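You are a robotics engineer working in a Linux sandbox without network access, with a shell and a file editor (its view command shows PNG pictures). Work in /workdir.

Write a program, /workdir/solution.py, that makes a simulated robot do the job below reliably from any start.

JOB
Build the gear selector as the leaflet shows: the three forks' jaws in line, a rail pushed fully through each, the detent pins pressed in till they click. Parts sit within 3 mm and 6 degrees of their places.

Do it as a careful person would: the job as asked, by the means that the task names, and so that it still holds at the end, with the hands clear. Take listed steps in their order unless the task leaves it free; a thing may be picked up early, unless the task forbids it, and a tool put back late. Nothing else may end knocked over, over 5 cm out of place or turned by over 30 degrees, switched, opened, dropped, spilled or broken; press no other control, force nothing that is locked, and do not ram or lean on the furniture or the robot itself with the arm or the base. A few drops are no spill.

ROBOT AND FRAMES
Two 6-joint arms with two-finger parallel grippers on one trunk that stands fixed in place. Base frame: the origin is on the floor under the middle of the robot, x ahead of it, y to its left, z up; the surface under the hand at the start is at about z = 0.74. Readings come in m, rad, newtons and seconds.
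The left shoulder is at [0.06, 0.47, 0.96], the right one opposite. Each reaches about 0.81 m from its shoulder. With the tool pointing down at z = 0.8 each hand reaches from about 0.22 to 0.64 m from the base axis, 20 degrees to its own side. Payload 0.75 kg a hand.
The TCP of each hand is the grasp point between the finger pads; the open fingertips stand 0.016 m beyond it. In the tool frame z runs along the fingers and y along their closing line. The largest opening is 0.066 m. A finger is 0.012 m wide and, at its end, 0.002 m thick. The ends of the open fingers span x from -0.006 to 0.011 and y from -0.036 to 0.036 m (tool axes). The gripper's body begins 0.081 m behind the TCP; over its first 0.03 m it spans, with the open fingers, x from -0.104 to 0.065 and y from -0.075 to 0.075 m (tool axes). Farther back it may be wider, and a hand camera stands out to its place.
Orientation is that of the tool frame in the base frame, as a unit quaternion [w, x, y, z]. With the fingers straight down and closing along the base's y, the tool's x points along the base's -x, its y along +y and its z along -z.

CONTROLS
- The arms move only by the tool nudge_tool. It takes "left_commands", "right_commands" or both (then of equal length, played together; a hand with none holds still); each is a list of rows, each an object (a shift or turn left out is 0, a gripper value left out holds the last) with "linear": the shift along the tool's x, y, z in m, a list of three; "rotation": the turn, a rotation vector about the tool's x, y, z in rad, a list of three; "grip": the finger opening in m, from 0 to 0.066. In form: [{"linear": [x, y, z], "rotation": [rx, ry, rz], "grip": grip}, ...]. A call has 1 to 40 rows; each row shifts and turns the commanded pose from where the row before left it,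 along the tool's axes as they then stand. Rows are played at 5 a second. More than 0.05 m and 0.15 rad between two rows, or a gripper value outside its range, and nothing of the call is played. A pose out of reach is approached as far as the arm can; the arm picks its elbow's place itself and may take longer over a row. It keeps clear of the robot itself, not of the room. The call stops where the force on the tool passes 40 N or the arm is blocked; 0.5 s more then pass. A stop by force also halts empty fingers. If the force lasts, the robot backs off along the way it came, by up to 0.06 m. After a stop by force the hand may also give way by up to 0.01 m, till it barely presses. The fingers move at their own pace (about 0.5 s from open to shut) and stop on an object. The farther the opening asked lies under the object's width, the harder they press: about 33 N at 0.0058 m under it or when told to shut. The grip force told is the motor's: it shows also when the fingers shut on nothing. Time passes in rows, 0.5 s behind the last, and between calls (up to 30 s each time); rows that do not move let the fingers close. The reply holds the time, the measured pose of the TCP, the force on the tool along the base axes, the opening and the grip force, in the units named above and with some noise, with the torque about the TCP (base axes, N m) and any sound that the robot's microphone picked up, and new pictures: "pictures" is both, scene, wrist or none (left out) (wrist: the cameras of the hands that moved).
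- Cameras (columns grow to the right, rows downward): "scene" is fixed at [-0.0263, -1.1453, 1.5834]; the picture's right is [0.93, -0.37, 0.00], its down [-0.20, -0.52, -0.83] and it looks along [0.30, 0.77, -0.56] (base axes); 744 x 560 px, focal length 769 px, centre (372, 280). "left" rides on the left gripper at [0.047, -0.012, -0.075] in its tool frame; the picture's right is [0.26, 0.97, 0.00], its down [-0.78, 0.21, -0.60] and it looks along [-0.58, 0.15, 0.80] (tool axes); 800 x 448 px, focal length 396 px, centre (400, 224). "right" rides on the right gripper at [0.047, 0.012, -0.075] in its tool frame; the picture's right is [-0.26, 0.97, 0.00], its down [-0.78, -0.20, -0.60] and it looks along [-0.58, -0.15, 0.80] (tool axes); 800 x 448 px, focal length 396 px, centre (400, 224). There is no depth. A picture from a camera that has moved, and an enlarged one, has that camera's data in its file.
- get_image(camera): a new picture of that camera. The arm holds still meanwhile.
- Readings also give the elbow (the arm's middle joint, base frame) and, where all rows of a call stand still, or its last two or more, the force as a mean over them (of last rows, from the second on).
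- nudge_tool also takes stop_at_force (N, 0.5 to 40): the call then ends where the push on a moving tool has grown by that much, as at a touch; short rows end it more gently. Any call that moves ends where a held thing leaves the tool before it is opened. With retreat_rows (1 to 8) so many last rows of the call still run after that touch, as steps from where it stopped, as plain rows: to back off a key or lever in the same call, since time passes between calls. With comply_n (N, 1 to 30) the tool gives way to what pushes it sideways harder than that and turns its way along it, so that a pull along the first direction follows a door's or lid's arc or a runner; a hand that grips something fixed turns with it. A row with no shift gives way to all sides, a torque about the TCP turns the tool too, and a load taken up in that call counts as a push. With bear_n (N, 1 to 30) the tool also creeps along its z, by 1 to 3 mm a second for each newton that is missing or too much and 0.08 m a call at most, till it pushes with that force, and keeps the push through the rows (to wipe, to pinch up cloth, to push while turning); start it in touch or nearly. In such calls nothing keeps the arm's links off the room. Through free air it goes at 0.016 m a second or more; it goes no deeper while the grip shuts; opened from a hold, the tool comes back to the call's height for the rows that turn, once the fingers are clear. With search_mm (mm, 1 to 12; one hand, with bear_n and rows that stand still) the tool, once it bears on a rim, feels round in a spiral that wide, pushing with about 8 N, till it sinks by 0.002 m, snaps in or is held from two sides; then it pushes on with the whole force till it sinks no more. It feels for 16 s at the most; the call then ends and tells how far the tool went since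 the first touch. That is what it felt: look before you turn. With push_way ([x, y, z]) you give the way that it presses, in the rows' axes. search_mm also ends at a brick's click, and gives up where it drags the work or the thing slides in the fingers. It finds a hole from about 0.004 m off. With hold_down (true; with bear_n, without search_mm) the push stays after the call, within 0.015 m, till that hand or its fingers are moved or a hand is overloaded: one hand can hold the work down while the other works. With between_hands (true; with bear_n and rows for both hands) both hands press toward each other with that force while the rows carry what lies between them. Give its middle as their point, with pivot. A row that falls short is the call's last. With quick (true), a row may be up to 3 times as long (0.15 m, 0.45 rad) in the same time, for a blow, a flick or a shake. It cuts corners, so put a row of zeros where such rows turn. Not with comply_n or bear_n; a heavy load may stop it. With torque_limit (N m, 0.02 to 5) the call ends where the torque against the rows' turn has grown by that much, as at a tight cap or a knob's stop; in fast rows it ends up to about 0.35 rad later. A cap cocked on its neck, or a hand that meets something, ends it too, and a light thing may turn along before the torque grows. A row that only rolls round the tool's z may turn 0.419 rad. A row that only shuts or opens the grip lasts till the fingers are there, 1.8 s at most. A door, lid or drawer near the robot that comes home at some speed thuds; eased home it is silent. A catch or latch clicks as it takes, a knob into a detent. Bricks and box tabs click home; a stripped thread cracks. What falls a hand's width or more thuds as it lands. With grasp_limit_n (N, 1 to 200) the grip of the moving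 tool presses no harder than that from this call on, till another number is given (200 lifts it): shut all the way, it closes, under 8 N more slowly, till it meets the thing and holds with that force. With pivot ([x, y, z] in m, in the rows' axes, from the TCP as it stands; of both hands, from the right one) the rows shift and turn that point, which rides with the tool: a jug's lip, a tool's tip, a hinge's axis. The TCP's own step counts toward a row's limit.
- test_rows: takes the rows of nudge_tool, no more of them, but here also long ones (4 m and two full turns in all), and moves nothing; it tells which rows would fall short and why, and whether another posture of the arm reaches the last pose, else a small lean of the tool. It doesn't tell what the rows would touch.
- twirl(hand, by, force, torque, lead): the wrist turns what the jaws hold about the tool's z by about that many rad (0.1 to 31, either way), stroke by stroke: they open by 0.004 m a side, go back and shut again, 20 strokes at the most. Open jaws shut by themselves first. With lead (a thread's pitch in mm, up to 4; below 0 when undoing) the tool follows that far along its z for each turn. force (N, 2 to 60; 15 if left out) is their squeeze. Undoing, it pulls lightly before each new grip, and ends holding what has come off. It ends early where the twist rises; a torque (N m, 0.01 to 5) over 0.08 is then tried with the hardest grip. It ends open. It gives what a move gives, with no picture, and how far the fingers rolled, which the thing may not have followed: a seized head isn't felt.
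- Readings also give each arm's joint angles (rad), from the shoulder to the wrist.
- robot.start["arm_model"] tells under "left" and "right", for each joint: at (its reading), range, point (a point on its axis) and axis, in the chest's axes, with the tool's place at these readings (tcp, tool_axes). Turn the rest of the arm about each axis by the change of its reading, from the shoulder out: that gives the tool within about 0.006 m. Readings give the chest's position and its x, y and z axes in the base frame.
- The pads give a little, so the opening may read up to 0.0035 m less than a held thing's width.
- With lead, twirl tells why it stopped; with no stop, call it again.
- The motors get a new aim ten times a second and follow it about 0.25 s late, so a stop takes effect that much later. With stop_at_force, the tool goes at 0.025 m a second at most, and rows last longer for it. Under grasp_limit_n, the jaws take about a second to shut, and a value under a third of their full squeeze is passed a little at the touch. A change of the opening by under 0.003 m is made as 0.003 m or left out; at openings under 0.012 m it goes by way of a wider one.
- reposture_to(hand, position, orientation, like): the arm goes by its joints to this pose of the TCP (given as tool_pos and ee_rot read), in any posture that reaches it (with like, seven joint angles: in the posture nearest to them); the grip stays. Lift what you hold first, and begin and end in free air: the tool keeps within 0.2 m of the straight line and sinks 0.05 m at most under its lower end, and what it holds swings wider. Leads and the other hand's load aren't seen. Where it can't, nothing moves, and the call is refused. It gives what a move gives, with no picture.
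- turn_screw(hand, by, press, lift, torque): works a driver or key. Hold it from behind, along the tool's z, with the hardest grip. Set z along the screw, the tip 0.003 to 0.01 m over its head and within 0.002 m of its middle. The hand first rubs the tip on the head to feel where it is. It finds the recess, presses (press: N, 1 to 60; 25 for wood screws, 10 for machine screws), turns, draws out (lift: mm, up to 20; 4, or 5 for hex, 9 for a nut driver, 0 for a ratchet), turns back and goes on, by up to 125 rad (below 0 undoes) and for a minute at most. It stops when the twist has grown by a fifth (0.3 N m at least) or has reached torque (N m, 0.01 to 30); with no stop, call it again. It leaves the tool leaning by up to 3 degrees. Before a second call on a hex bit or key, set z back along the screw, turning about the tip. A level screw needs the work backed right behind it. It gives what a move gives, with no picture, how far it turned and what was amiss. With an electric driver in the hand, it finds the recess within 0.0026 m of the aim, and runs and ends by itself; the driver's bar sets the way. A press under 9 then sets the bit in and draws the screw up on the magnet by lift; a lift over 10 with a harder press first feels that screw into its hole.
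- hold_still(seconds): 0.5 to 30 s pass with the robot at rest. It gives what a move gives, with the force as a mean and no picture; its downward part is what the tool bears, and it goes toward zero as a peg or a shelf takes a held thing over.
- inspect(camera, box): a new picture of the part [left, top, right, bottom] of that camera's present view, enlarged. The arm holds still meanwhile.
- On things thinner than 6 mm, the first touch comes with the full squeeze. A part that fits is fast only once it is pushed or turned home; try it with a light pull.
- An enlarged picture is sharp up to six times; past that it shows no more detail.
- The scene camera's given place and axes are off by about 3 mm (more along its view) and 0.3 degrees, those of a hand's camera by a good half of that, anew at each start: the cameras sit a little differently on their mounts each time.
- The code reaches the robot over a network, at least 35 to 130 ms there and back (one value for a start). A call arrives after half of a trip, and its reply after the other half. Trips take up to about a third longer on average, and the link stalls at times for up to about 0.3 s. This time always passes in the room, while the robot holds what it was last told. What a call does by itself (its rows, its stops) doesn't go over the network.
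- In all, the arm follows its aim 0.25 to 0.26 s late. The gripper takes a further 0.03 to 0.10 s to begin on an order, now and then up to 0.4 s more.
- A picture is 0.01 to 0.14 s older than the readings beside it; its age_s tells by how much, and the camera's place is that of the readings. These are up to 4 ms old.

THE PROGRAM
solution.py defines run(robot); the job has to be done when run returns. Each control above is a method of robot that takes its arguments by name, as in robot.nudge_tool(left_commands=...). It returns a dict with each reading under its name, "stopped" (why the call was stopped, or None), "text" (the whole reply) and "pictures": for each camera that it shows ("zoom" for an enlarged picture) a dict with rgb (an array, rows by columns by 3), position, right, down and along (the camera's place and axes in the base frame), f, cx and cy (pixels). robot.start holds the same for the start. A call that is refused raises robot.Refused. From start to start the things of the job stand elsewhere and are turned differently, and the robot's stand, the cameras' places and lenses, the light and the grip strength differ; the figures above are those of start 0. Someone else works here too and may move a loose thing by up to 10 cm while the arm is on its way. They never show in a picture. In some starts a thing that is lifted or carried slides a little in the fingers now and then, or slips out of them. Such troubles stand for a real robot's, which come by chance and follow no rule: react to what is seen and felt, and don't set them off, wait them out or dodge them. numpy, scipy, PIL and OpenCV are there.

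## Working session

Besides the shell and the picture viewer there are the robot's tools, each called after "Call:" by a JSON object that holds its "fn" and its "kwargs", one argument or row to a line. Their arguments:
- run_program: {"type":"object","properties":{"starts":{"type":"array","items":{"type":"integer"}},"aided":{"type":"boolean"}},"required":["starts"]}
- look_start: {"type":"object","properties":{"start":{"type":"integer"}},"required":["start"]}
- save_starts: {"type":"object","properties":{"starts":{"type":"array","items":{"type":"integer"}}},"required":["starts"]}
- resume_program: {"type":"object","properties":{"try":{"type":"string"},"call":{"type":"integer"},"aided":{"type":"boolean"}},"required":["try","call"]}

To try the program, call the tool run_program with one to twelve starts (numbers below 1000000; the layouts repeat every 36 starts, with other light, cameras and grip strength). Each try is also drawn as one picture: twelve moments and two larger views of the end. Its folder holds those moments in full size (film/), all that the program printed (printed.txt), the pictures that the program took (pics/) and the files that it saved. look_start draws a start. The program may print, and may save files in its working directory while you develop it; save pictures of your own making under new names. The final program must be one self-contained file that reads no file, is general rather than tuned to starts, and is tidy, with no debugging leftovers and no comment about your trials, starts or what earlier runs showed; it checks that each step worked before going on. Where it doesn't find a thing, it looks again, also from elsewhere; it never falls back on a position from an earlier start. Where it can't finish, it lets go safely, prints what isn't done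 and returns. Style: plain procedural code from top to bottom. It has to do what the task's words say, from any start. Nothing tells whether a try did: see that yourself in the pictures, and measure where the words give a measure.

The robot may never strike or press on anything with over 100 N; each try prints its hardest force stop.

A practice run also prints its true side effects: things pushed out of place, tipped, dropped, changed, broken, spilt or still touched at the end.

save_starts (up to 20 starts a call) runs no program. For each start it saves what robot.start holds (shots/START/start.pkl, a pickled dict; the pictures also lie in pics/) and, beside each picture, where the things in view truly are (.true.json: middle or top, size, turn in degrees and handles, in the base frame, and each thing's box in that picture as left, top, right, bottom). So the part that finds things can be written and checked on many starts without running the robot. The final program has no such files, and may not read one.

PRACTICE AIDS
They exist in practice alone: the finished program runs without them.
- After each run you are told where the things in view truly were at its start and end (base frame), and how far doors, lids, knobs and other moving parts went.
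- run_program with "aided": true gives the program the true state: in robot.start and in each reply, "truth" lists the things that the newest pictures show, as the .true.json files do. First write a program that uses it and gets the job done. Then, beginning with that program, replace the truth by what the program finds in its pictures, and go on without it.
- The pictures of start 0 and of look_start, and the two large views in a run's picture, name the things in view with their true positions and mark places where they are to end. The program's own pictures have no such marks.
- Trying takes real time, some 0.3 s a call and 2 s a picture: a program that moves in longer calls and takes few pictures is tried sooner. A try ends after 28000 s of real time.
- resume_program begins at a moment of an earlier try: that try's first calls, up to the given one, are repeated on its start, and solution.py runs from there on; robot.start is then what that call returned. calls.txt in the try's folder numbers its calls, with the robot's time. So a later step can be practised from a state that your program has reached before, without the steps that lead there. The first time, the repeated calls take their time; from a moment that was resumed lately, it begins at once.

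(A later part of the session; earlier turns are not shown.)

```bash
cd /workdir; cat dev/dv.py dev/x5.py dev/x6.py dev/t25.py dev/t19.py
```

```text
import sys,pickle,json,glob,time,os
sys.path.insert(0,'/workdir/dev')
import numpy as np, cv2
import main as M
from main import *
from vis import mont
np.set_printoptions(linewidth=200,suppress=True,precision=2)
def start_of(n): return pickle.load(open(f'/workdir/shots/{n%36}/start.pkl','rb'))
def truth_of(n):
    out={}
    for f in glob.glob(f'/workdir/shots/{n%36}/pics/*.true.json'):
        for t in json.load(open(f))['things']: out[(t['name'],)+tuple(t['centre'])]=t
    return list(out.values())
def origin_of(n):
    c=min((t['centre'] for t in truth_of(n) if t['name']=='cranked fork'),key=lambda c:c[0])
    return np.array([c[0]*1e3-85,c[1]*1e3-235.5,740])
def draw(view,items,sc=1,occl=True):
    im=cv2.resize(view.rgb,None,fx=sc,fy=sc,interpolation=cv2.INTER_CUBIC)
    for model,T in items:
        sh=shown_edges(model,T,view,view.arms if occl else None)
        for p,w in zip(sh.pixels,sh.weight): cv2.circle(im,tuple(int(a) for a in np.round((p*sc-.5)*8)),8,(255,0,0) if w==1 else (0,80,255),-1,cv2.LINE_AA,3)
    return im
def drawboxes(im,view,boxes,col=(255,255,0),sc=1):
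    for b in boxes:
        C=np.array([b[3]+(np.array(s)*b[4])@b[:3] for s in product((-1,1),repeat=3)]); u,z=project(view,C)
        for i in range(8):
            for k in(1,2,4):
                if i&k==0 and z[i]>5 and z[i|k]>5: cv2.line(im,tuple(int(a) for a in u[i]*sc),tuple(int(a) for a in u[i|k]*sc),col,1,cv2.LINE_AA)
    return im
class Rec:
    def __init__(s,robot):
        s._r=robot; s.start=robot.start; s.Refused=robot.Refused; s.calls=[]
    def __getattr__(s,name):
        def f(**k):
            try: r=getattr(s._r,name)(**k)
            except s.Refused as e: s.calls.append((name,k,e.args)); raise
            s.calls.append((name,k,r)); return r
        return f
    def save(s,extra=None):
        def pk(r):
            if not isinstance(r,dict): return r
            return dict(r,pictures={c:dict(p,rgb=cv2.imencode('.png',p['rgb'],[cv2.IMWRITE_PNG_COMPRESSION,1])[1]) for c,p in (r.get('pictures') or {}).items()})
        pickle.dump(dict(start=pk(s.start),calls=[(n,k,pk(r)) for n,k,r in s.calls],extra=extra),open('rec.pkl','wb'))
class End(BaseException): pass
def unpk(r): return dict(r,pictures={c:dict(p,rgb=cv2.imdecode(p['rgb'],1)) for c,p in r['pictures'].items()})
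def rundir(run): return sorted(glob.glob(f'/workdir/runs/{run}*'))[-1]
class Replay:
    class Refused(Exception): pass
    def __init__(s,run=None,stop=None,start=None):
        if start is not None: s.start=start; return
        d=pickle.load(open(rundir(run)+'/rec.pkl','rb')); s.start=unpk(d['start']); s.calls=d['calls']; s.i=0; s.stop=stop or len(s.calls); s.extra=d['extra']; s.n=int(rundir(run).split('start')[-1])
    def __getattr__(s,name):
        def f(**k):
            if s.i>=s.stop or s.calls[s.i][0]!=name: raise End(s.i,name)
            r=s.calls[s.i][2]; s.i+=1
            if not isinstance(r,dict): raise s.Refused(*r)
            return unpk(r)
        return f
def verbose():
    loc=M.localise
    M.LOG=LOG; M.LOGSTEP=logstep
    def l(view,keep=False):
        T0=predict_camera(view)[0]; v=loc(view,keep); d=to_twist(inv(T0)@v.T)
        LOG('  view call',len(getattr(S.robot,'calls',[]))-1,v.camera,'q %.2f n %d'%(v.quality,v.count),'corr %.1fmm %.2fdeg'%(norm(d[:3]),norm(d[3:])/DEG)); return v
    M.localise=l
VIEWS=[]
LOGF=[None]
def LOG(*a):
    if LOGF[0] is None: print(*a)
    else: print(*a,file=LOGF[0],flush=True)
def wrap(body):
    def run(robot):
        r=Rec(robot); LOGF[0]=open('log.txt','w'); verbose(); VIEWS.clear()
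        try: body(r)
        finally: r.save()
    return run
def replay(body,run,stop=None,quiet=False):
    r=Replay(run,stop); VIEWS.clear()
    if not hasattr(M,'_v'): verbose(); M._v=1
    if quiet: LOGF[0]=open(os.devnull,'w')
    try: body(r)
    except End as e: print('replay ended',e.args)
    LOGF[0]=None
    return r
def truth_parts(things,origin):
    out=[]
    for t in things:
        c=np.array(t['centre'])*1e3-origin; yaw=t['yaw']*DEG; d=np.array([np.cos(yaw),np.sin(yaw),0]); n=t['name']
        if n=='cranked fork': out.append(Record(kind=n,T=pose(c)@turn(2,yaw+np.pi/2)@shift(-30.5,0,-55)))
        elif n=='straight fork':
            T=pose(c)@turn(2,yaw+np.pi/2)@shift(z=-55)
            out.append(Record(kind=n,T=T,tilt=t['tilt']))
        elif n=='shift rail':
            if c[2]<8.4: d[2]=0.0145
            out.append(Record(kind='rail',T=along_z(c,-d,np.cross(Z,d))@shift(z=-112.5)))
        elif n=='detent pin': out.append(Record(kind='pin',T=along_z(c,d,np.cross(Z,d))@shift(z=-14)))
    for p in out: p.done=False
    return out
def zoom_on(camera,view,model,T,pad=12):
    u,z=project(view,carry(T,model.edges[:,0])); m=pad*view.f/np.median(z)
    lo=np.maximum(u.min(0)-m,0); hi=np.minimum(u.max(0)+m,view.size)
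    return M.zoom_from(camera,[*lo,*hi])
def ortho(v,T,x0,x1,z0,z1,y=0,sc=6,step=5,gamma=0.8):
    a,b=np.meshgrid(np.arange(x0,x1,1/sc),np.arange(z1,z0,-1/sc)); u,_=project(v,carry(T,np.dstack([a,0*a+y,b])))
    im=cv2.remap(np.uint8(255*(v.rgb/255)**gamma),(u[...,0]-.5).astype('f'),(u[...,1]-.5).astype('f'),cv2.INTER_CUBIC)
    for x in range(x0,x1,step):
        for z in range(z1,z0,-step): cv2.circle(im,((x-x0)*sc,(z1-z)*sc),2 if x%10==0 and z%10==0 else 1,(255,0,0),-1)
    for x in range(x0,x1,10): cv2.putText(im,str(x),((x-x0)*sc,12),0,.45,(255,255,0))
    for z in range(z1,z0,-10): cv2.putText(im,str(z),(0,(z1-z)*sc),0,.45,(255,255,0))
    return im
def load_det(n):
    d=pickle.load(open(f'/workdir/tmp/det{n}.pkl','rb'))
    S.base,S.errors,S.white,S.arm,S.mount=d['base'],d['errors'],d['white'],d['arm'],d['mount']; S.parts=[]; S.leaflet=None
    return d['views'],d['first']
def compare(n,parts=None):
    tp=truth_parts(truth_of(n),origin_of(n)); parts=S.parts if parts is None else parts; out=[]
    mid=lambda p: carry(p.T,MODELS[p.kind].middle)
    used=set()
    for t in tp:
        c=[(norm(mid(p)-mid(t)),k) for k,p in enumerate(parts) if p.kind==t.kind]
        if not c or min(c)[0]>40: out.append('%s MISSING@%s'%(t.kind[:3],mid(t).round())); continue
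        d,k=min(c); p=parts[k]; used.add(k)
        ax=2 if MODELS[p.kind].round else 0
        a=np.degrees(np.arccos(np.clip(p.T[:3,ax]@t.T[:3,ax],-1,1)))
        if p.kind=='straight fork': a=min(a,180-a)
        out.append('%s %.1f/%.0f q%.2f'%(t.kind[:3],d,a,p.quality))
    for k,p in enumerate(parts):
        if k not in used: out.append('EXTRA %s@%s q%.2f'%(p.kind[:3],mid(p).round(),p.quality))
    return ' | '.join(out)
LEAF={0:(0.775,-0.036,-83),8:(0.774,-0.133,-77),10:(0.739,-0.107,-102),14:(0.751,-0.191,-89),21:(0.658,-0.267,-91),29:(0.727,-0.236,-92),4:(0.786,-0.16,-103),5:(0.75,-0.128,-90),12:(0.735,0.132,-98),20:(0.743,0.036,-92)}
def true_leaflet(n):
    x,y,a=LEAF[n%36]; return pose(np.array([x*1e3,y*1e3,740])-origin_of(n))@turn(2,(a+90)*DEG)@shift(-96)
def views_of(run,stop=None,log=False,hook=None):
    """re-localise every picture of a run, whatever the moves were"""
    d=pickle.load(open(rundir(run)+'/rec.pkl','rb')); begin(Replay(start=unpk(d['start']))); out=[]
    for i,(name,k,r) in enumerate(d['calls'][:stop]):
        if not isinstance(r,dict): continue
        if 'left_opening' in r: note(r)
        if r.get('pictures'):
            r=unpk(r)
            for c,p in r['pictures'].items():
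                cam=k['camera'] if c=='zoom' else c
                if S.base is None: v=find_housing(p)
                else:
                    v=make_view(cam,p); T0=v.T; v=M.localise(v); dd=to_twist(inv(T0)@v.T)
                    if log: print(len(out),'call',i,cam,'q %.2f n %d corr %.1fmm %.2fdeg'%(v.quality,v.count,norm(dd[:3]),norm(dd[3:])/DEG))
                v.call=i; out.append(v)
                if hook: hook(v,len(out)-1)
    return out
def fake_state(n):
    """a world with the true parts of layout n, arms parked"""
    begin(Replay(start=start_of(n))); S.base=S.first_base=pose(-origin_of(n)); S.fixes=[]
    S.parts=truth_parts(truth_of(n),origin_of(n))
    for t in truth_of(n):
        if t['name']=='leaflet': LEAF[n%36]=(t['centre'][0],t['centre'][1],t['yaw'])
    S.leaflet=true_leaflet(n) if n%36 in LEAF else pose(np.array([660,-100,740])-origin_of(n))
    for h in HANDS: S.arm[h].reading=S.arm[h].parked=choose_parking(h)
def describe(m):
    t=m.take.T@m.take.grasp.T; l=m.leave.T@m.leave.grasp.T
    return '%s %s%s c%.1f(%.1f+%.1f) w%d tilt %d/%d'%(m.part.kind[:3],m.take.hand[0],'' if m.station.home else ' RELAY',m.cost,m.take.cost,m.leave.cost,m.take.grasp.width,np.degrees(np.arccos(-t[2,2])),np.degrees(np.arccos(min(1,-l[2,2]))))

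def logstep(hand,end,way,key,asked,reply):
    d=carry(tool_pose(hand),key)-carry(end,key); left=-d@way; r=to_twist(tool_pose(hand)@inv(end))[3:]*1e3
    LOG('    step %d asked %.1f left %.1f side'%(len(S.robot.calls)-1,asked,left),(d+left*way).round(1),'rot',r.round(),'F',np.round(reply[hand+'_ft_force'],0),reply['stopped'] or '',sound(reply))
def sound(reply):
    return ' '.join(l for l in reply['text'].split('\n') if 'sound' in l.lower() or 'click' in l.lower() or 'thud' in l.lower())
def inventory():
    for p in S.parts: LOG('part',p.kind,middle_of(p).round(1),p.T[:3,2].round(2),'%.2f'%p.quality)
def joint_log(run):
    """per nudge/reposture call: (call, hand, aim, reading before, reading after, rows, reply text)"""
    d=pickle.load(open(rundir(run)+'/rec.pkl','rb')); out=[]; cmd={}; rd=read_joints
    last={h:rd(d['start'],h) for h in HANDS}
    for i,(name,k,r) in enumerate(d['calls']):
        if not isinstance(r,dict): continue
        if name=='reposture_to':
            w,x,y,z=k['orientation']; cmd[k['hand']]=pose(np.array(k['position'])*1e3,Rotation.from_quat([x,y,z,w]).as_matrix())
        if name=='nudge_tool':
            for h in HANDS:
                if h+'_commands' in k and h in cmd:
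                    for row in k[h+'_commands']:
                        cmd[h]=cmd[h]@from_twist(np.r_[np.array(row.get('linear',[0,0,0]))*1e3,row.get('rotation',[0,0,0])])
                    if r['stopped'] or 'bear_n' in k: del cmd[h]
                    else: out.append(Record(call=i,hand=h,aim=solve_joints(h,cmd[h]),before=last[h],after=rd(r,h),rows=len(k[h+'_commands']),opening=r[h+'_opening'],t=r['t'],force=np.array(r[h+'_ft_force'])))
        if 'left_opening' in r: last={h:rd(r,h) for h in HANDS}
    return out
from dv import *
import traceback
def body(robot):
    begin(robot); survey(get_bearings()); inventory()
    try:
        for place in make_places():
            for k in range(3):
                for h in HANDS: park(h)
                m=plan_move(place); LOG('MOVE',describe(m),len(robot.calls))
                try: make_move(m)
                except Trouble as e:
                    LOG('TROUBLE',e)
                    if 'otherwise' in str(e): continue
                    raise
                if m.station.home: break
            if place.kind=='rail': LOG('PUSH',len(robot.calls)); push_rail(m.part,place)
            if place.kind=='pin': LOG('PRESS',len(robot.calls)); press_pin(m.part,place)
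            m.part.done=True
    except Trouble as e: print(e); LOG(traceback.format_exc())
from dv import *
def body(robot):
    begin(robot); S.base=S.first_base=pose(-origin_of(4)); S.leaflet=true_leaflet(4); S.fixes=[]
    for h in HANDS: S.arm[h].parked=choose_parking(h); reposture(h,S.arm[h].parked)
    rng=np.random.default_rng(1)
    for hand in HANDS:
        sg=1 if hand=='left' else -1; n=0
        while n<8:
            p=np.array([rng.uniform(-80,80),sg*rng.uniform(-40,300),rng.uniform(130,150)])
            end=pose(p)@turn(2,rng.uniform(0,6.3))@turn(1,np.pi+rng.uniform(0,0.6))@turn(2,rng.uniform(0,6.3))
            way,key=[(-Z,carry(inv(end),p-100*Z)),(end[:3,2],NOTHING),(-sg*Y,carry(inv(end),p-sg*150*Y)),(-Z,carry(inv(end),p-20*Z))][n%4]
            if not np.isfinite(strain(hand,np.array([end,pose(-50*way)@end]))) or clearance(hand,posture_for(hand,end),66,obstacles(hand))<10: continue
            n+=1; LOG(hand,n,posture_for(hand,end))
            travel(hand,posture_for(hand,pose(-48*way)@end))
            go_straight(hand,pose(-32*way)@end)
            creep(hand,end,way,key,4.0,0,5.0)
        park(hand)
from dv import *
print({k:len(v) for k,v in GRASPS.items()})
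for n in map(int,sys.argv[1:]):
    fake_state(n); out=[]; t0=time.process_time()
    for place in make_places():
        for k in range(3):
            try: m=plan_move(place)
            except Trouble as e: out.append('FAIL '+place.kind+str(e).split('place')[1]); break
            out.append(describe(m)); m.part.T=m.station.T
            if m.station.home: m.part.done=True; break
    print(n,'%.0fs'%(time.process_time()-t0),' | '.join(out),flush=True)
from dv import *
V='-v' in sys.argv
if V: M.LOGGER=lambda k,s,sc,r,g: print('   cand',k,s.round(),carry(r.T,MODELS[k].middle).round(),r.T[:3,2],'rough %.2f q %.2f n %d gap %.1f'%(sc,r.quality,r.count,g))
for n in map(int,[a for a in sys.argv[1:] if a!='-v']):
    views,first=load_det(n); S.leaflet=find_leaflet(views[:first]); print(to_twist(inv(true_leaflet(n))@S.leaflet)*[1,1,1,57,57,57])
    t0=time.process_time(); detect_parts(views[:first]); print(n,'first %.0fs'%(time.process_time()-t0),compare(n))
    S.parts=[]
    t0=time.process_time(); detect_parts(views); print(n,'all %.0fs'%(time.process_time()-t0),compare(n))
```

View /workdir/start0/pics/000_scene.png

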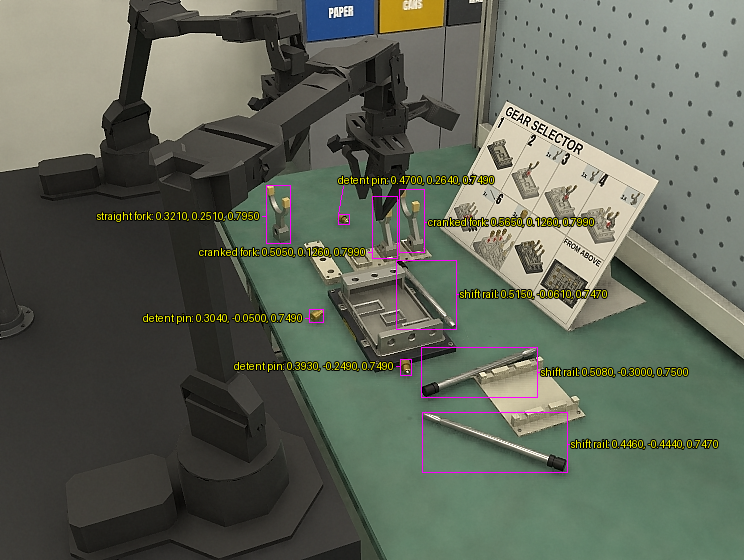

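```bash
cd /workdir; ls runs; ls runs/015*; cat runs/015_start16/log.txt | cut -c1-150 | grep -v "view call" | head -150
```

```text
002_start1
004_start1
005_start1
006_start1
006_start10
006_start13
006_start14
006_start2
006_start22
006_start4
006_start8
007_start4
007_start6
008_start4
008_start7
009_start4
010_start4
011_start4
012_start4
013_start4
014_start0
014_start10
014_start14
014_start21
014_start29
014_start8
015_start16
015_start2
016_start4
017_start4
018_start4
runs/015_start16:
calls.txt
film
film.png
log.txt
pics
printed.txt
rec.pkl
solution.py

runs/015_start2:
calls.txt
film
film.png
log.txt
pics
printed.txt
rec.pkl
solution.py
part cranked fork [145.4 224.   59.8] [-0.01  0.    1.  ] 0.53
part cranked fork [ 85.3 224.1  59.6] [-0.01  0.    1.  ] 0.52
part straight fork [ 33.6 362.8  55.5] [-0. -0.  1.] 0.51
part pin [163.9 318.4   9.8] [ 0.38 -0.92 -0.03] 0.60
part pin [144.7   4.9   9.5] [-0.03  1.   -0.01] 0.60
part pin [-120.   168.7    8.9] [-0.73 -0.68 -0.02] 0.53
part rail [ 259.2 -328.6    6.7] [ 0.91  0.42 -0.  ] 0.58
part rail [ -53.9 -136.1   15.4] [ 0.71 -0.7  -0.09] 0.53
part rail [ 178.2 -138.4   14.1] [ 0.09 -1.    0.04] 0.45
MOVE cra l c2.5(0.4+1.6) w10 tilt 30/29 34
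confirm cranked fork q 0.48 n 320 newest 0.48 n 320 [-1.34 -0.11  0.87 -0.16 -0.38  0.35]
confirm cranked fork q 0.30 n 496 newest 0.31 n 176 [ 1.67  0.84  1.91 -0.99  0.34 -0.85]
    step 39 asked 32.3 left 31.2 side [-0.6  0.6 -0.4] rot [ 3.  1. -1.] F [-6.  8.  1.]  
    step 40 asked 28.3 left 29.3 side [-0.3 -0.9 -0.2] rot [ 3.  1. -2.] F [-4.  4.  0.]  
    step 41 asked 24.3 left 25.3 side [ 0.3 -1.1  0.2] rot [-6. -2. -1.] F [-3.  3.  2.]  
    step 42 asked 20.3 left 19.2 side [-0.5  0.2 -0.3] rot [-0.  5. -1.] F [-6.  7.  1.]  
    step 43 asked 16.3 left 16.5 side [-0.8  1.3 -0.5] rot [ 7.  3. -2.] F [-6.  5.  2.]  
    step 44 asked 12.3 left 12.5 side [0.1 0.3 0. ] rot [ 1.  1. -3.] F [-5.  6.  2.]  
    step 45 asked 8.3 left 7.6 side [-0.1  0.3 -0. ] rot [ 3. -0. -4.] F [-6.  6.  3.]  
    step 46 asked 4.3 left 4.7 side [-0.7 -0.4 -0.4] rot [-1.  0.  6.] F [-7.  6.  2.]  
    step 47 asked 0.3 left 0.4 side [0.  0.4 0. ] rot [-1.  4.  0.] F [-6.  6.  1.]  
    step 48 asked -0.5 left -0.2 side [ 0.4 -0.9  0.3] rot [-2. -6.  2.] F [-3.  4.  1.]  
grip cranked fork 10.200000000000001 10.6 [ 0.91  1.8   0.17 -0.29  0.44 -0.26]
held cranked fork q 0.54 n 190 doubt 0.30 [-3.18 -0.98  8.96  2.16 -0.06 -0.07]
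held cranked fork q 0.54 n 522 doubt 0.12 [-1.56 -1.8   1.12  0.65 -1.3  -0.03]
    step 58 asked 14.8 left 16.0 side [ 0.1 -0.8  0. ] rot [-0. -3. -1.] F [  9. -13.  -2.]  
    step 59 asked 11.8 left 10.0 side [-0.2  1.   0. ] rot [-2.  1. -1.] F [ 2. -2.  2.]  
    step 60 asked 8.8 left 6.9 side [0.4 0.2 0. ] rot [ 2.  5. -0.] F [-9. 12. -2.]  
    step 61 asked 5.8 left 6.1 side [ 0.8 -0.1  0. ] rot [2. 1. 2.] F [  9. -14.  -2.]  
    step 62 asked 2.8 left 5.3 side [0.8 0.1 0. ] rot [0. 0. 4.] F [  9. -12.  -2.]  
    step 63 asked -0.2 left -1.7 side [-2.1 -0.9  0. ] rot [-3. -0. -2.] F [0. 0. 1.]  
    step 64 asked 8.3 left 7.0 side [0.9 0.7 0. ] rot [ 3. -2.  3.] F [-8. 11. -0.]  
    step 65 asked 6.3 left 5.3 side [0.7 0.8 0. ] rot [-1. -2. -1.] F [ 2. -2.  2.]  
    step 66 asked 4.3 left 1.3 side [0.7 0.7 0. ] rot [4. 4. 1.] F [-8. 12. -1.]  
    step 67 asked 2.3 left 2.4 side [1.2 0.7 0. ] rot [-3. -2.  4.] F [ 10. -12.  -3.]  
    step 68 asked 0.3 left 0.9 side [1. 0. 0.] rot [ 2. -3. -3.] F [-6.  8.  2.]  
    step 69 asked -1.7 left 1.0 side [ 0.8 -0.2  0. ] rot [ 1. -2. -3.] F [-2.  4.  5.]  
    step 70 asked -3.7 left 0.7 side [ 1.1 -1.4  0. ] rot [-7. -1.  2.] F [ 3. -2.  7.]  
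    step 71 asked -5.7 left 0.8 side [ 0.1 -3.4  0. ] rot [-16.  -3.   1.] F [ 6. -7. 10.]  
left 0.7878031404997046
confirm cranked fork q 0.51 n 626 newest 0.59 n 310 [ 0.07  4.42  0.66  0.87 -0.14 -0.18]
rests [-0.32 -0.01 -0.11 -0.   -0.17 -0.06]
MOVE str l c5.0(0.9+3.7) w10 tilt 44/45 81
confirm straight fork q 0.42 n 326 newest 0.42 n 326 [ 0.51 -0.02  0.21  0.23  0.03  0.07]
confirm straight fork q 0.41 n 509 newest 0.47 n 183 [-0.61 -0.18  0.53 -0.09  0.38  0.03]
    step 87 asked 34.3 left 34.9 side [-0.6 -0.9 -0.5] rot [-4.  1.  4.] F [-4.  4.  2.]  
    step 88 asked 30.3 left 30.7 side [-0.4  0.  -0.4] rot [ 6. -2. -4.] F [-4.  4.  2.]  
    step 89 asked 26.3 left 27.0 side [-0.2 -0.5 -0.1] rot [-2.  4. -5.] F [-5.  4.  2.]  
    step 90 asked 22.3 left 22.4 side [0.6 0.5 0.6] rot [-3. -1.  1.] F [-5.  4.  2.]  
    step 91 asked 18.3 left 18.2 side [-0.1  0.  -0.1] rot [2. 2. 2.] F [-5.  4.  3.]  
    step 92 asked 14.3 left 14.3 side [-0.4 -0.7 -0.4] rot [1. 5. 3.] F [-5.  4.  2.]  
    step 93 asked 10.3 left 10.2 side [-0.2  1.2 -0.2] rot [5. 4. 2.] F [-4.  3.  3.]  
    step 94 asked 6.3 left 6.3 side [-0.1 -0.5 -0.1] rot [-5. -4. -5.] F [-5.  3.  2.]  
    step 95 asked 2.3 left 2.2 side [0.3 0.3 0.2] rot [-2. -3.  2.] F [-5.  4.  2.]  
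    step 96 asked 0.1 left -0.2 side [-0.2  0.3 -0.2] rot [3. 2. 3.] F [-5.  4.  3.]  
grip straight fork 10.200000000000001 10.6 [ 0.32  0.6   1.02 -0.2   0.14 -0.3 ]
held straight fork q 0.41 n 155 doubt 0.37 [ 0.1  -0.17 -0.95 -0.28  0.22  0.23]
held straight fork q 0.49 n 464 doubt 0.18 [-2.18  0.23 -2.22 -0.15  0.06 -0.02]
    step 106 asked 13.8 left 10.8 side [1.4 1.  0. ] rot [ 6. -1.  2.] F [-7. 11. -0.]  
    step 107 asked 10.8 left 12.1 side [ 1.2 -1.   0. ] rot [-3. -5.  2.] F [  7. -10.  -4.]  
    step 108 asked 7.8 left 7.5 side [ 0.1 -0.7  0. ] rot [-7. -1.  3.] F [ 1. -1.  1.]  
    step 109 asked 4.8 left 0.5 side [-0.1  0.6  0. ] rot [8. 3. 2.] F [-6.  7.  0.]  
    step 110 asked 4.0 left 4.1 side [0.7 0.  0. ] rot [ 3. -1.  4.] F [  8. -11.  -3.]  
    step 111 asked 1.0 left 3.5 side [-0.8 -1.1  0. ] rot [-3.  0.  3.] F [ 2. -2.  1.]  
    step 112 asked -2.0 left -2.2 side [-0.4 -0.2  0. ] rot [-1.  1.  1.] F [-3.  3.  1.]  
    step 113 asked 7.8 left 9.4 side [-0.2 -0.5  0. ] rot [-2. -0. -0.] F [ 0. -0.  2.]  
    step 114 asked 5.8 left 6.6 side [0.8 0.1 0. ] rot [-3. -0.  0.] F [ 1. -1.  2.]  
    step 115 asked 3.8 left 4.3 side [0.8 0.6 0. ] rot [-0. -1.  1.] F [ 1. -1.  2.]  
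    step 116 asked 1.8 left 4.0 side [ 0.4 -0.4  0. ] rot [-2. -4.  1.] F [ 1. -2.  2.]  
    step 117 asked -0.2 left 1.8 side [-1.1 -0.8  0. ] rot [-5. -5. -1.] F [ 4. -3.  5.]  
    step 118 asked -2.2 left 2.3 side [ 0.3 -1.1  0. ] rot [-6. -4. -2.] F [-9. 11.  4.]  
    step 119 asked -4.2 left 1.6 side [-0.9 -1.6  0. ] rot [-5. -2.  0.] F [-1.  1.  6.]  
left 1.6384060436022025
confirm straight fork q 0.52 n 488 newest 0.58 n 309 [ 0.1  -1.09 -1.78 -0.06  0.04 -0.34]
rests [ 0.58  0.26  0.71 -0.02  0.18 -0.43]
MOVE cra l RELAY c4.5(0.5+1.4) w10 tilt 30/29 129
confirm cranked fork q 0.50 n 316 newest 0.50 n 316 [ 0.06  0.22  0.13  0.34 -0.31  0.12]
confirm cranked fork q 0.38 n 500 newest 0.44 n 180 [ 0.59  1.41  0.67 -0.46  0.43  0.17]
    step 134 asked 35.8 left 36.6 side [-1.5 -1.1 -0.9] rot [-1.  4.  4.] F [-9.  7.  0.]  
    step 135 asked 31.8 left 33.1 side [ 0. -2.  0.] rot [-4. -3. -0.] F [-2.  2.  2.]  
    step 136 asked 27.8 left 27.9 side [ 0.  -0.7  0. ] rot [ 2. -1. -1.] F [-8.  9.  1.]  
    step 137 asked 23.8 left 24.3 side [-0.7  0.8 -0.4] rot [6. 2. 2.] F [-6.  6.  2.]  
    step 138 asked 19.8 left 19.3 side [-0.1  0.7 -0.1] rot [ 2. -4. -3.] F [-7.  5.  1.]  
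    step 139 asked 15.8 left 15.8 side [-0.2  1.4 -0.2] rot [ 6. -4. -2.] F [-8.  8.  1.]  
    step 140 asked 11.8 left 11.5 side [ 0.6 -0.6  0.4] rot [ 4. -6. -1.] F [-8.  7.  2.]  
    step 141 asked 7.8 left 7.2 side [0.3 0.  0.2] rot [ 5. -1. -0.] F [-9.  8.  2.]  
    step 142 asked 3.8 left 3.6 side [ 0.3 -0.3  0.2] rot [-1. -2. -1.] F [-8.  8.  0.]  
    step 143 asked 0.2 left -0.1 side [-0.2  0.4 -0.1] rot [-3.  4.  2.] F [-8.  8.  1.]  
grip cranked fork 10.200000000000001 10.6 [ 1.09  0.12  0.16 -0.06 -0.03 -0.2 ]
held cranked fork q 0.58 n 176 doubt 0.21 [ 1.53 -0.69 -2.43 -1.12  0.37 -0.39]
held cranked fork q 0.40 n 527 doubt 0.17 [ 2.17 -1.17 -1.41 -0.91  0.66  0.07]
    step 152 asked 32.3 left 33.2 side [ 0.4 -2.7  0. ] rot [-8. -4.  2.] F [-3. 10.  0.]  
    step 153 asked 29.3 left 29.4 side [-0.3 -1.8  0. ] rot [-8.  1. -5.] F [-1.  2.  0.]  
    step 154 asked 26.3 left 25.3 side [0.1 1.7 0. ] rot [11.  1.  1.] F [-1.  2.  0.]  
    step 155 asked 23.3 left 24.5 side [0.  0.5 0. ] rot [4. 2. 4.] F [ 0. -2.  1.]  
    step 156 asked 20.3 left 20.7 side [ 0.1 -0.3  0. ] rot [3. 2. 1.] F [ 0. -1.  1.]  
    step 157 asked 17.3 left 16.1 side [1.5 1.2 0. ] rot [ 1. -2.  3.] F [ 0. -3.  1.]  
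    step 158 asked 14.3 left 14.1 side [-0.2  1.2  0. ] rot [ 0. -0. -0.] F [0. 0. 1.]  
    step 159 asked 11.3 left 14.4 side [ 0.4 -2.5  0. ] rot [-11.  -6.   2.] F [-1.  6. -0.]  
    step 160 asked 8.3 left 7.9 side [-0.2  0.6  0. ] rot [-1.  0. -2.] F [0. 2. 0.]  
    step 161 asked 5.3 left 6.2 side [ 0.2 -0.6  0. ] rot [-4. -2. -2.] F [-2.  5.  1.]  
    step 162 asked 2.3 left 2.0 side [0.2 0.9 0. ] rot [ 0. -2. -0.] F [ 1. -2.  2.]  
    step 163 asked 0.3 left -1.3 side [-0.   0.6  0. ] rot [6. 2. 1.] F [-3.  9. -0.]  
    step 164 asked 0.7 left 1.6 side [ 0.8 -0.2  0. ] rot [-4.  3.  3.] F [ 0. -2.  4.]  
    step 165 asked -1.3 left 1.8 side [ 0.2 -0.8  0. ] rot [-4. -1. -1.] F [-2. -1.  6.]  
    step 166 asked -3.3 left 2.0 side [ 0.4 -1.6  0. ] rot [-7. -3. -5.] F [ 0. -2.  7.]  
left 1.9981276572705298
confirm cranked fork q 0.42 n 718 newest 0.48 n 358 [ 0.07  1.12 -0.53 -0.35 -0.16  0.33]
rests [-0.26  0.39  0.22 -0.45 -0.13  0.24]
MOVE cra r c2.0(0.3+1.3) w10 tilt 0/0 177
confirm cranked fork q 0.52 n 242 newest 0.52 n 242 [ 0.65 -0.21 -0.31  0.28  0.02  0.36]
confirm cranked fork q 0.55 n 536 newest 0.58 n 295 [-0.81  0.29  0.42  0.28  0.2   0.14]
    step 182 asked 32.4 left 33.2 side [-0.7  0.7  0. ] rot [-0. -1.  1.] F [0. 1. 4.]  
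    step 183 asked 28.4 left 28.2 side [ 0.5  0.2 -0. ] rot [ 1. -2.  1.] F [1. 2. 3.]  
    step 184 asked 24.4 left 24.4 side [ 0.8  0.7 -0. ] rot [ 2. -2.  1.] F [1. 1. 2.]  
    step 185 asked 20.4 left 21.2 side [ 1.  -0.3 -0. ] rot [3. 3. 1.] F [1. 2. 2.]  
    step 186 asked 16.4 left 15.4 side [-0. -0.  0.] rot [1. 0. 7.] F [ 1. -0.  2.]  
    step 187 asked 12.4 left 13.2 side [ 0.1  0.2 -0. ] rot [-0.  1.  7.] F [2. 1. 2.]  
    step 188 asked 8.4 left 8.6 side [-0.6 -0.5  0. ] rot [-1. -2. -2.] F [1. 1. 3.]  
    step 189 asked 4.4 left 2.8 side [-0.  -1.2  0. ] rot [-6.  1. -4.] F [-1. -1.  2.]  
    step 190 asked 1.5 left 0.2 side [ 1.1 -0.6 -0. ] rot [ 2. -2.  4.] F [1. 2. 3.]  
grip cranked fork 10.200000000000001 10.6 [ 1.39 -0.17 -0.23  0.11 -0.28 -0.23]
held cranked fork q 0.47 n 513 doubt 0.20 [-1.11 -0.73 -0.78 -0.21 -0.32 -0.38]
held cranked fork q 0.36 n 825 doubt 0.13 [-1.36  0.72 -2.44 -0.01  0.4   0.2 ]
    step 201 asked 16.4 left 14.9 side [-0.5 -0.4  0. ] rot [-3. -1.  2.] F [1. 0. 2.]  
    step 202 asked 13.4 left 11.5 side [-0.8 -0.8  0. ] rot [-2.  9.  2.] F [-2. -1.  1.]  
    step 203 asked 10.4 left 9.7 side [0.7 0.3 0. ] rot [ 5. -1.  2.] F [2. 1. 1.]  
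    step 204 asked 7.4 left 8.5 side [ 1.2 -0.4  0. ] rot [-1. -4.  1.] F [2. 0. 1.]  
    step 205 asked 4.4 left 5.0 side [-0.8  1.   0. ] rot [3. 2. 0.] F [1. 1. 2.]  
    step 206 asked 1.4 left 1.9 side [0.3 0.  0. ] rot [ 4.  1. -2.] F [1. 2. 3.]  
    step 207 asked -0.5 left -0.4 side [0.5 0.2 0. ] rot [ 4.  0. -2.] F [2. 0. 1.]  
    step 208 asked 9.6 left 9.5 side [-0.5  0.9  0. ] rot [-2. -3.  6.] F [1. 2. 2.]  
    step 209 asked 7.6 left 7.9 side [-0.1  1.1  0. ] rot [-0. -5.  1.] F [2. 2. 5.]  
    step 210 asked 5.6 left 7.2 side [0.2 0.4 0. ] rot [ 6.  1. -1.] F [2. 2. 2.]  
    step 211 asked 3.6 left 3.7 side [-0.6  0.2  0. ] rot [-2.  3. -0.] F [1. 1. 1.]  
    step 212 asked 1.6 left 3.2 side [-0.1  0.4  0. ] rot [-2.  0. -0.] F [2. 2. 7.]  
    step 213 asked -0.4 left 2.6 side [ 0.9 -0.1  0. ] rot [ 1. -3.  1.] F [ 2.  2. 13.]  
    step 214 asked -2.4 left 2.6 side [ 0.9 -0.1  0. ] rot [ 1. -3.  1.] F [ 4.  4. 14.]  
left 2.596207441838544
confirm cranked fork q 0.46 n 898 newest 0.43 n 317 [ 0.98  0.13 -2.87 -0.23  0.01 -0.25]
rests [ 0.26  0.15  0.22 -0.27  0.09 -0.22]
MOVE rai r c2.2(0.8+1.4) w12 tilt 14/14 225
confirm rail q 0.40 n 119 newest 0.39 n 120 [ -0.1    3.29   4.11 -11.91  -3.94  -0.  ]
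TROUBLE the rail lies otherwise than planned
MOVE rai r c2.5(0.8+1.7) w12 tilt 15/0 228
confirm rail q 0.48 n 199 newest 0.49 n 201 [-0.18 -0.08  2.95  2.31 -1.24 -0.  ]
TROUBLE the rail lies otherwise than planned
MOVE rai r c2.5(0.8+1.7) w12 tilt 15/0 231
confirm rail q 0.49 n 201 newest 0.49 n 201 [-0.4  -0.33  1.44  0.43 -0.43 -0.  ]
confirm rail q 0.55 n 347 newest 0.56 n 143 [ 0.85  0.84 -3.27  0.78 -0.81 -0.  ]
```

```bash
cd /workdir; cat runs/015_start16/log.txt | cut -c1-130 | grep -v "view call" | tail -n +158 | awk 'NR<200' | head -90
```

```text
    step 244 asked 4.8 left 4.5 side [-0.2 -0.  -0.1] rot [-0.  3.  2.] F [-10.  -5.   2.]  
    step 245 asked 0.8 left 0.9 side [-0.5  0.6 -0.2] rot [-0.  4.  2.] F [-10.  -6.   2.]  
    step 246 asked -0.1 left -2.5 side [-1.9 -0.4 -0.5] rot [1. 4. 3.] F [4. 3. 3.]  
grip rail 11.2 12 [-1.36 -1.14  2.2   0.2   0.05 -0.01]
held rail q 0.50 n 214 doubt 0.20 [ 1.04 -0.77 -2.48  0.01  3.08 -0.18]
held rail q 0.48 n 354 doubt 0.24 [-0.22 -0.36 -2.06 -0.27  3.35 -0.29]
    step 256 asked 18.8 left 18.6 side [-1.5  0.  -1.4] rot [-0.  5. -2.] F [ 4.  0. -6.]  
    step 257 asked 15.8 left 15.5 side [0.6 0.  0.2] rot [-2. -7.  1.] F [ 2. -1. -6.]  
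    step 258 asked 12.8 left 13.6 side [-0.7  0.  -1.4] rot [-3.  0.  2.] F [-7. -2.  0.]  
    step 259 asked 9.8 left 9.9 side [-1.2  0.  -1.6] rot [-4.  3.  3.] F [-7. -2. -0.]  
    step 260 asked 6.8 left 6.4 side [0.2 0.  0.8] rot [2. 5. 5.] F [-2. -1. -7.]  
    step 261 asked 3.8 left 3.5 side [1.2 0.  1.6] rot [-2. -4. -4.] F [ 8.  2. -6.]  
    step 262 asked 0.8 left 0.2 side [-0.9  0.  -2.1] rot [1. 5. 2.] F [-1. -0.  1.]  
    step 263 asked 131.2 left 131.8 side [0.2 0.  0.1] rot [-2.  3.  5.] F [-2.  0. -8.]  
    step 264 asked 125.2 left 127.0 side [ 0.2  0.  -0.7] rot [-2. -0. -2.] F [-4. -1.  1.]  
    step 265 asked 119.2 left 120.4 side [-0.3  0.  -0.4] rot [ 2.  0. -3.] F [-8. -3. -2.]  
    step 266 asked 113.2 left 114.2 side [-0.6  0.  -1. ] rot [ 0.  1. -1.] F [-6. -2. -0.]  
    step 267 asked 107.2 left 108.1 side [0.3 0.  0.6] rot [-0. -1.  3.] F [-7. -3. -2.]  
    step 268 asked 101.2 left 102.4 side [0.3 0.  0.2] rot [0. 0. 0.] F [-7. -2. -1.]  
    step 269 asked 95.2 left 96.4 side [-0.4  0.   0.1] rot [0. 2. 1.] F [-8. -3. -1.]  
    step 270 asked 89.2 left 90.1 side [-0.   0.   0.8] rot [ 1.  0. -1.] F [-7. -3. -1.]  
    step 271 asked 83.2 left 83.2 side [0.4 0.  0.6] rot [ 1. -0.  2.] F [-7. -4. -1.]  
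    step 272 asked 77.2 left 77.9 side [ 0.6  0.  -0.4] rot [ 0. -1.  2.] F [-8. -4.  0.]  
    step 273 asked 71.2 left 72.2 side [-0.2  0.  -1.2] rot [-1.  4.  0.] F [-8. -4. -0.]  
    step 274 asked 65.2 left 66.2 side [-0.8  0.  -0.3] rot [-0. -0. -0.] F [-4. -2. -0.]  
    step 275 asked 59.2 left 60.6 side [-0.1  0.  -0.6] rot [-0. -4.  1.] F [-7. -3. -0.]  
    step 276 asked 53.2 left 54.7 side [0.2 0.  0.2] rot [ 0. -3. -0.] F [-8. -4. -2.]  
    step 277 asked 47.2 left 47.9 side [0.3 0.  0.3] rot [ 1. -2. -2.] F [-7. -4.  0.]  
    step 278 asked 41.2 left 42.0 side [-0.4  0.  -0. ] rot [ 3. -1. -5.] F [-7. -4. -0.]  
    step 279 asked 35.2 left 35.9 side [-0.2  0.   0.1] rot [ 3. -0. -5.] F [-7. -4. -1.]  
    step 280 asked 29.2 left 30.5 side [0.6 0.  0.2] rot [-2. -4.  3.] F [-7. -4. -0.]  
    step 281 asked 23.2 left 24.6 side [0.2 0.  0.5] rot [-1. -5.  6.] F [-7. -5. -0.]  
    step 282 asked 17.2 left 18.6 side [-0.2  0.  -0.2] rot [-2. -2. -3.] F [-8. -4.  0.]  
    step 283 asked 11.2 left 12.6 side [ 0.2  0.  -0.3] rot [-2.  0. -4.] F [-7. -5. -1.]  
    step 284 asked 5.2 left 5.4 side [ 0.1  0.  -0.3] rot [5. 6. 1.] F [-7. -4. -1.]  
    step 285 asked -0.2 left 0.7 side [-0.   0.  -0.5] rot [-1.  5.  0.] F [-7. -5.  0.]  
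    step 286 asked -1.0 left -0.1 side [ 0.4  0.  -0.3] rot [-2.  1.  3.] F [-1. -1. -7.]  
left -0.08709170852489478
confirm rail q 0.51 n 301 newest 0.59 n 97 [ 0.3   1.13 -1.16  0.25  0.33 -0.  ]
rests [-0.21  0.11 -1.    0.09  0.19  0.06]
PUSH 294
confirm rail q 0.71 n 118 newest 0.71 n 118 [ 2.17 -4.01 -0.18 -1.18 -0.69 -0.  ]
Traceback (most recent call last):
  File "/workdir/dev/x5.py", line 16, in body
    if place.kind=='rail': LOG('PUSH',len(robot.calls)); push_rail(m.part,place)
                                                         ~~~~~~~~~^^^^^^^^^^^^^^
  File "/workdir/dev/main.py", line 1591, in push_rail
    approach(part, Record(hand=hand, grasp=hold.grasp, T=part.T, opening=hold.grasp.width + TAKING[0]))
    ~~~~~~~~^^^^^^^^^^^^^^^^^^^^^^^^^^^^^^^^^^^^^^^^^^^^^^^^^^^^^^^^^^^^^^^^^^^^^^^^^^^^^^^^^^^^^^^^^^^
  File "/workdir/dev/main.py", line 1483, in approach
    raise Trouble(f"the {part.kind} lies otherwise than planned")
main.Trouble: the rail lies otherwise than planned
```

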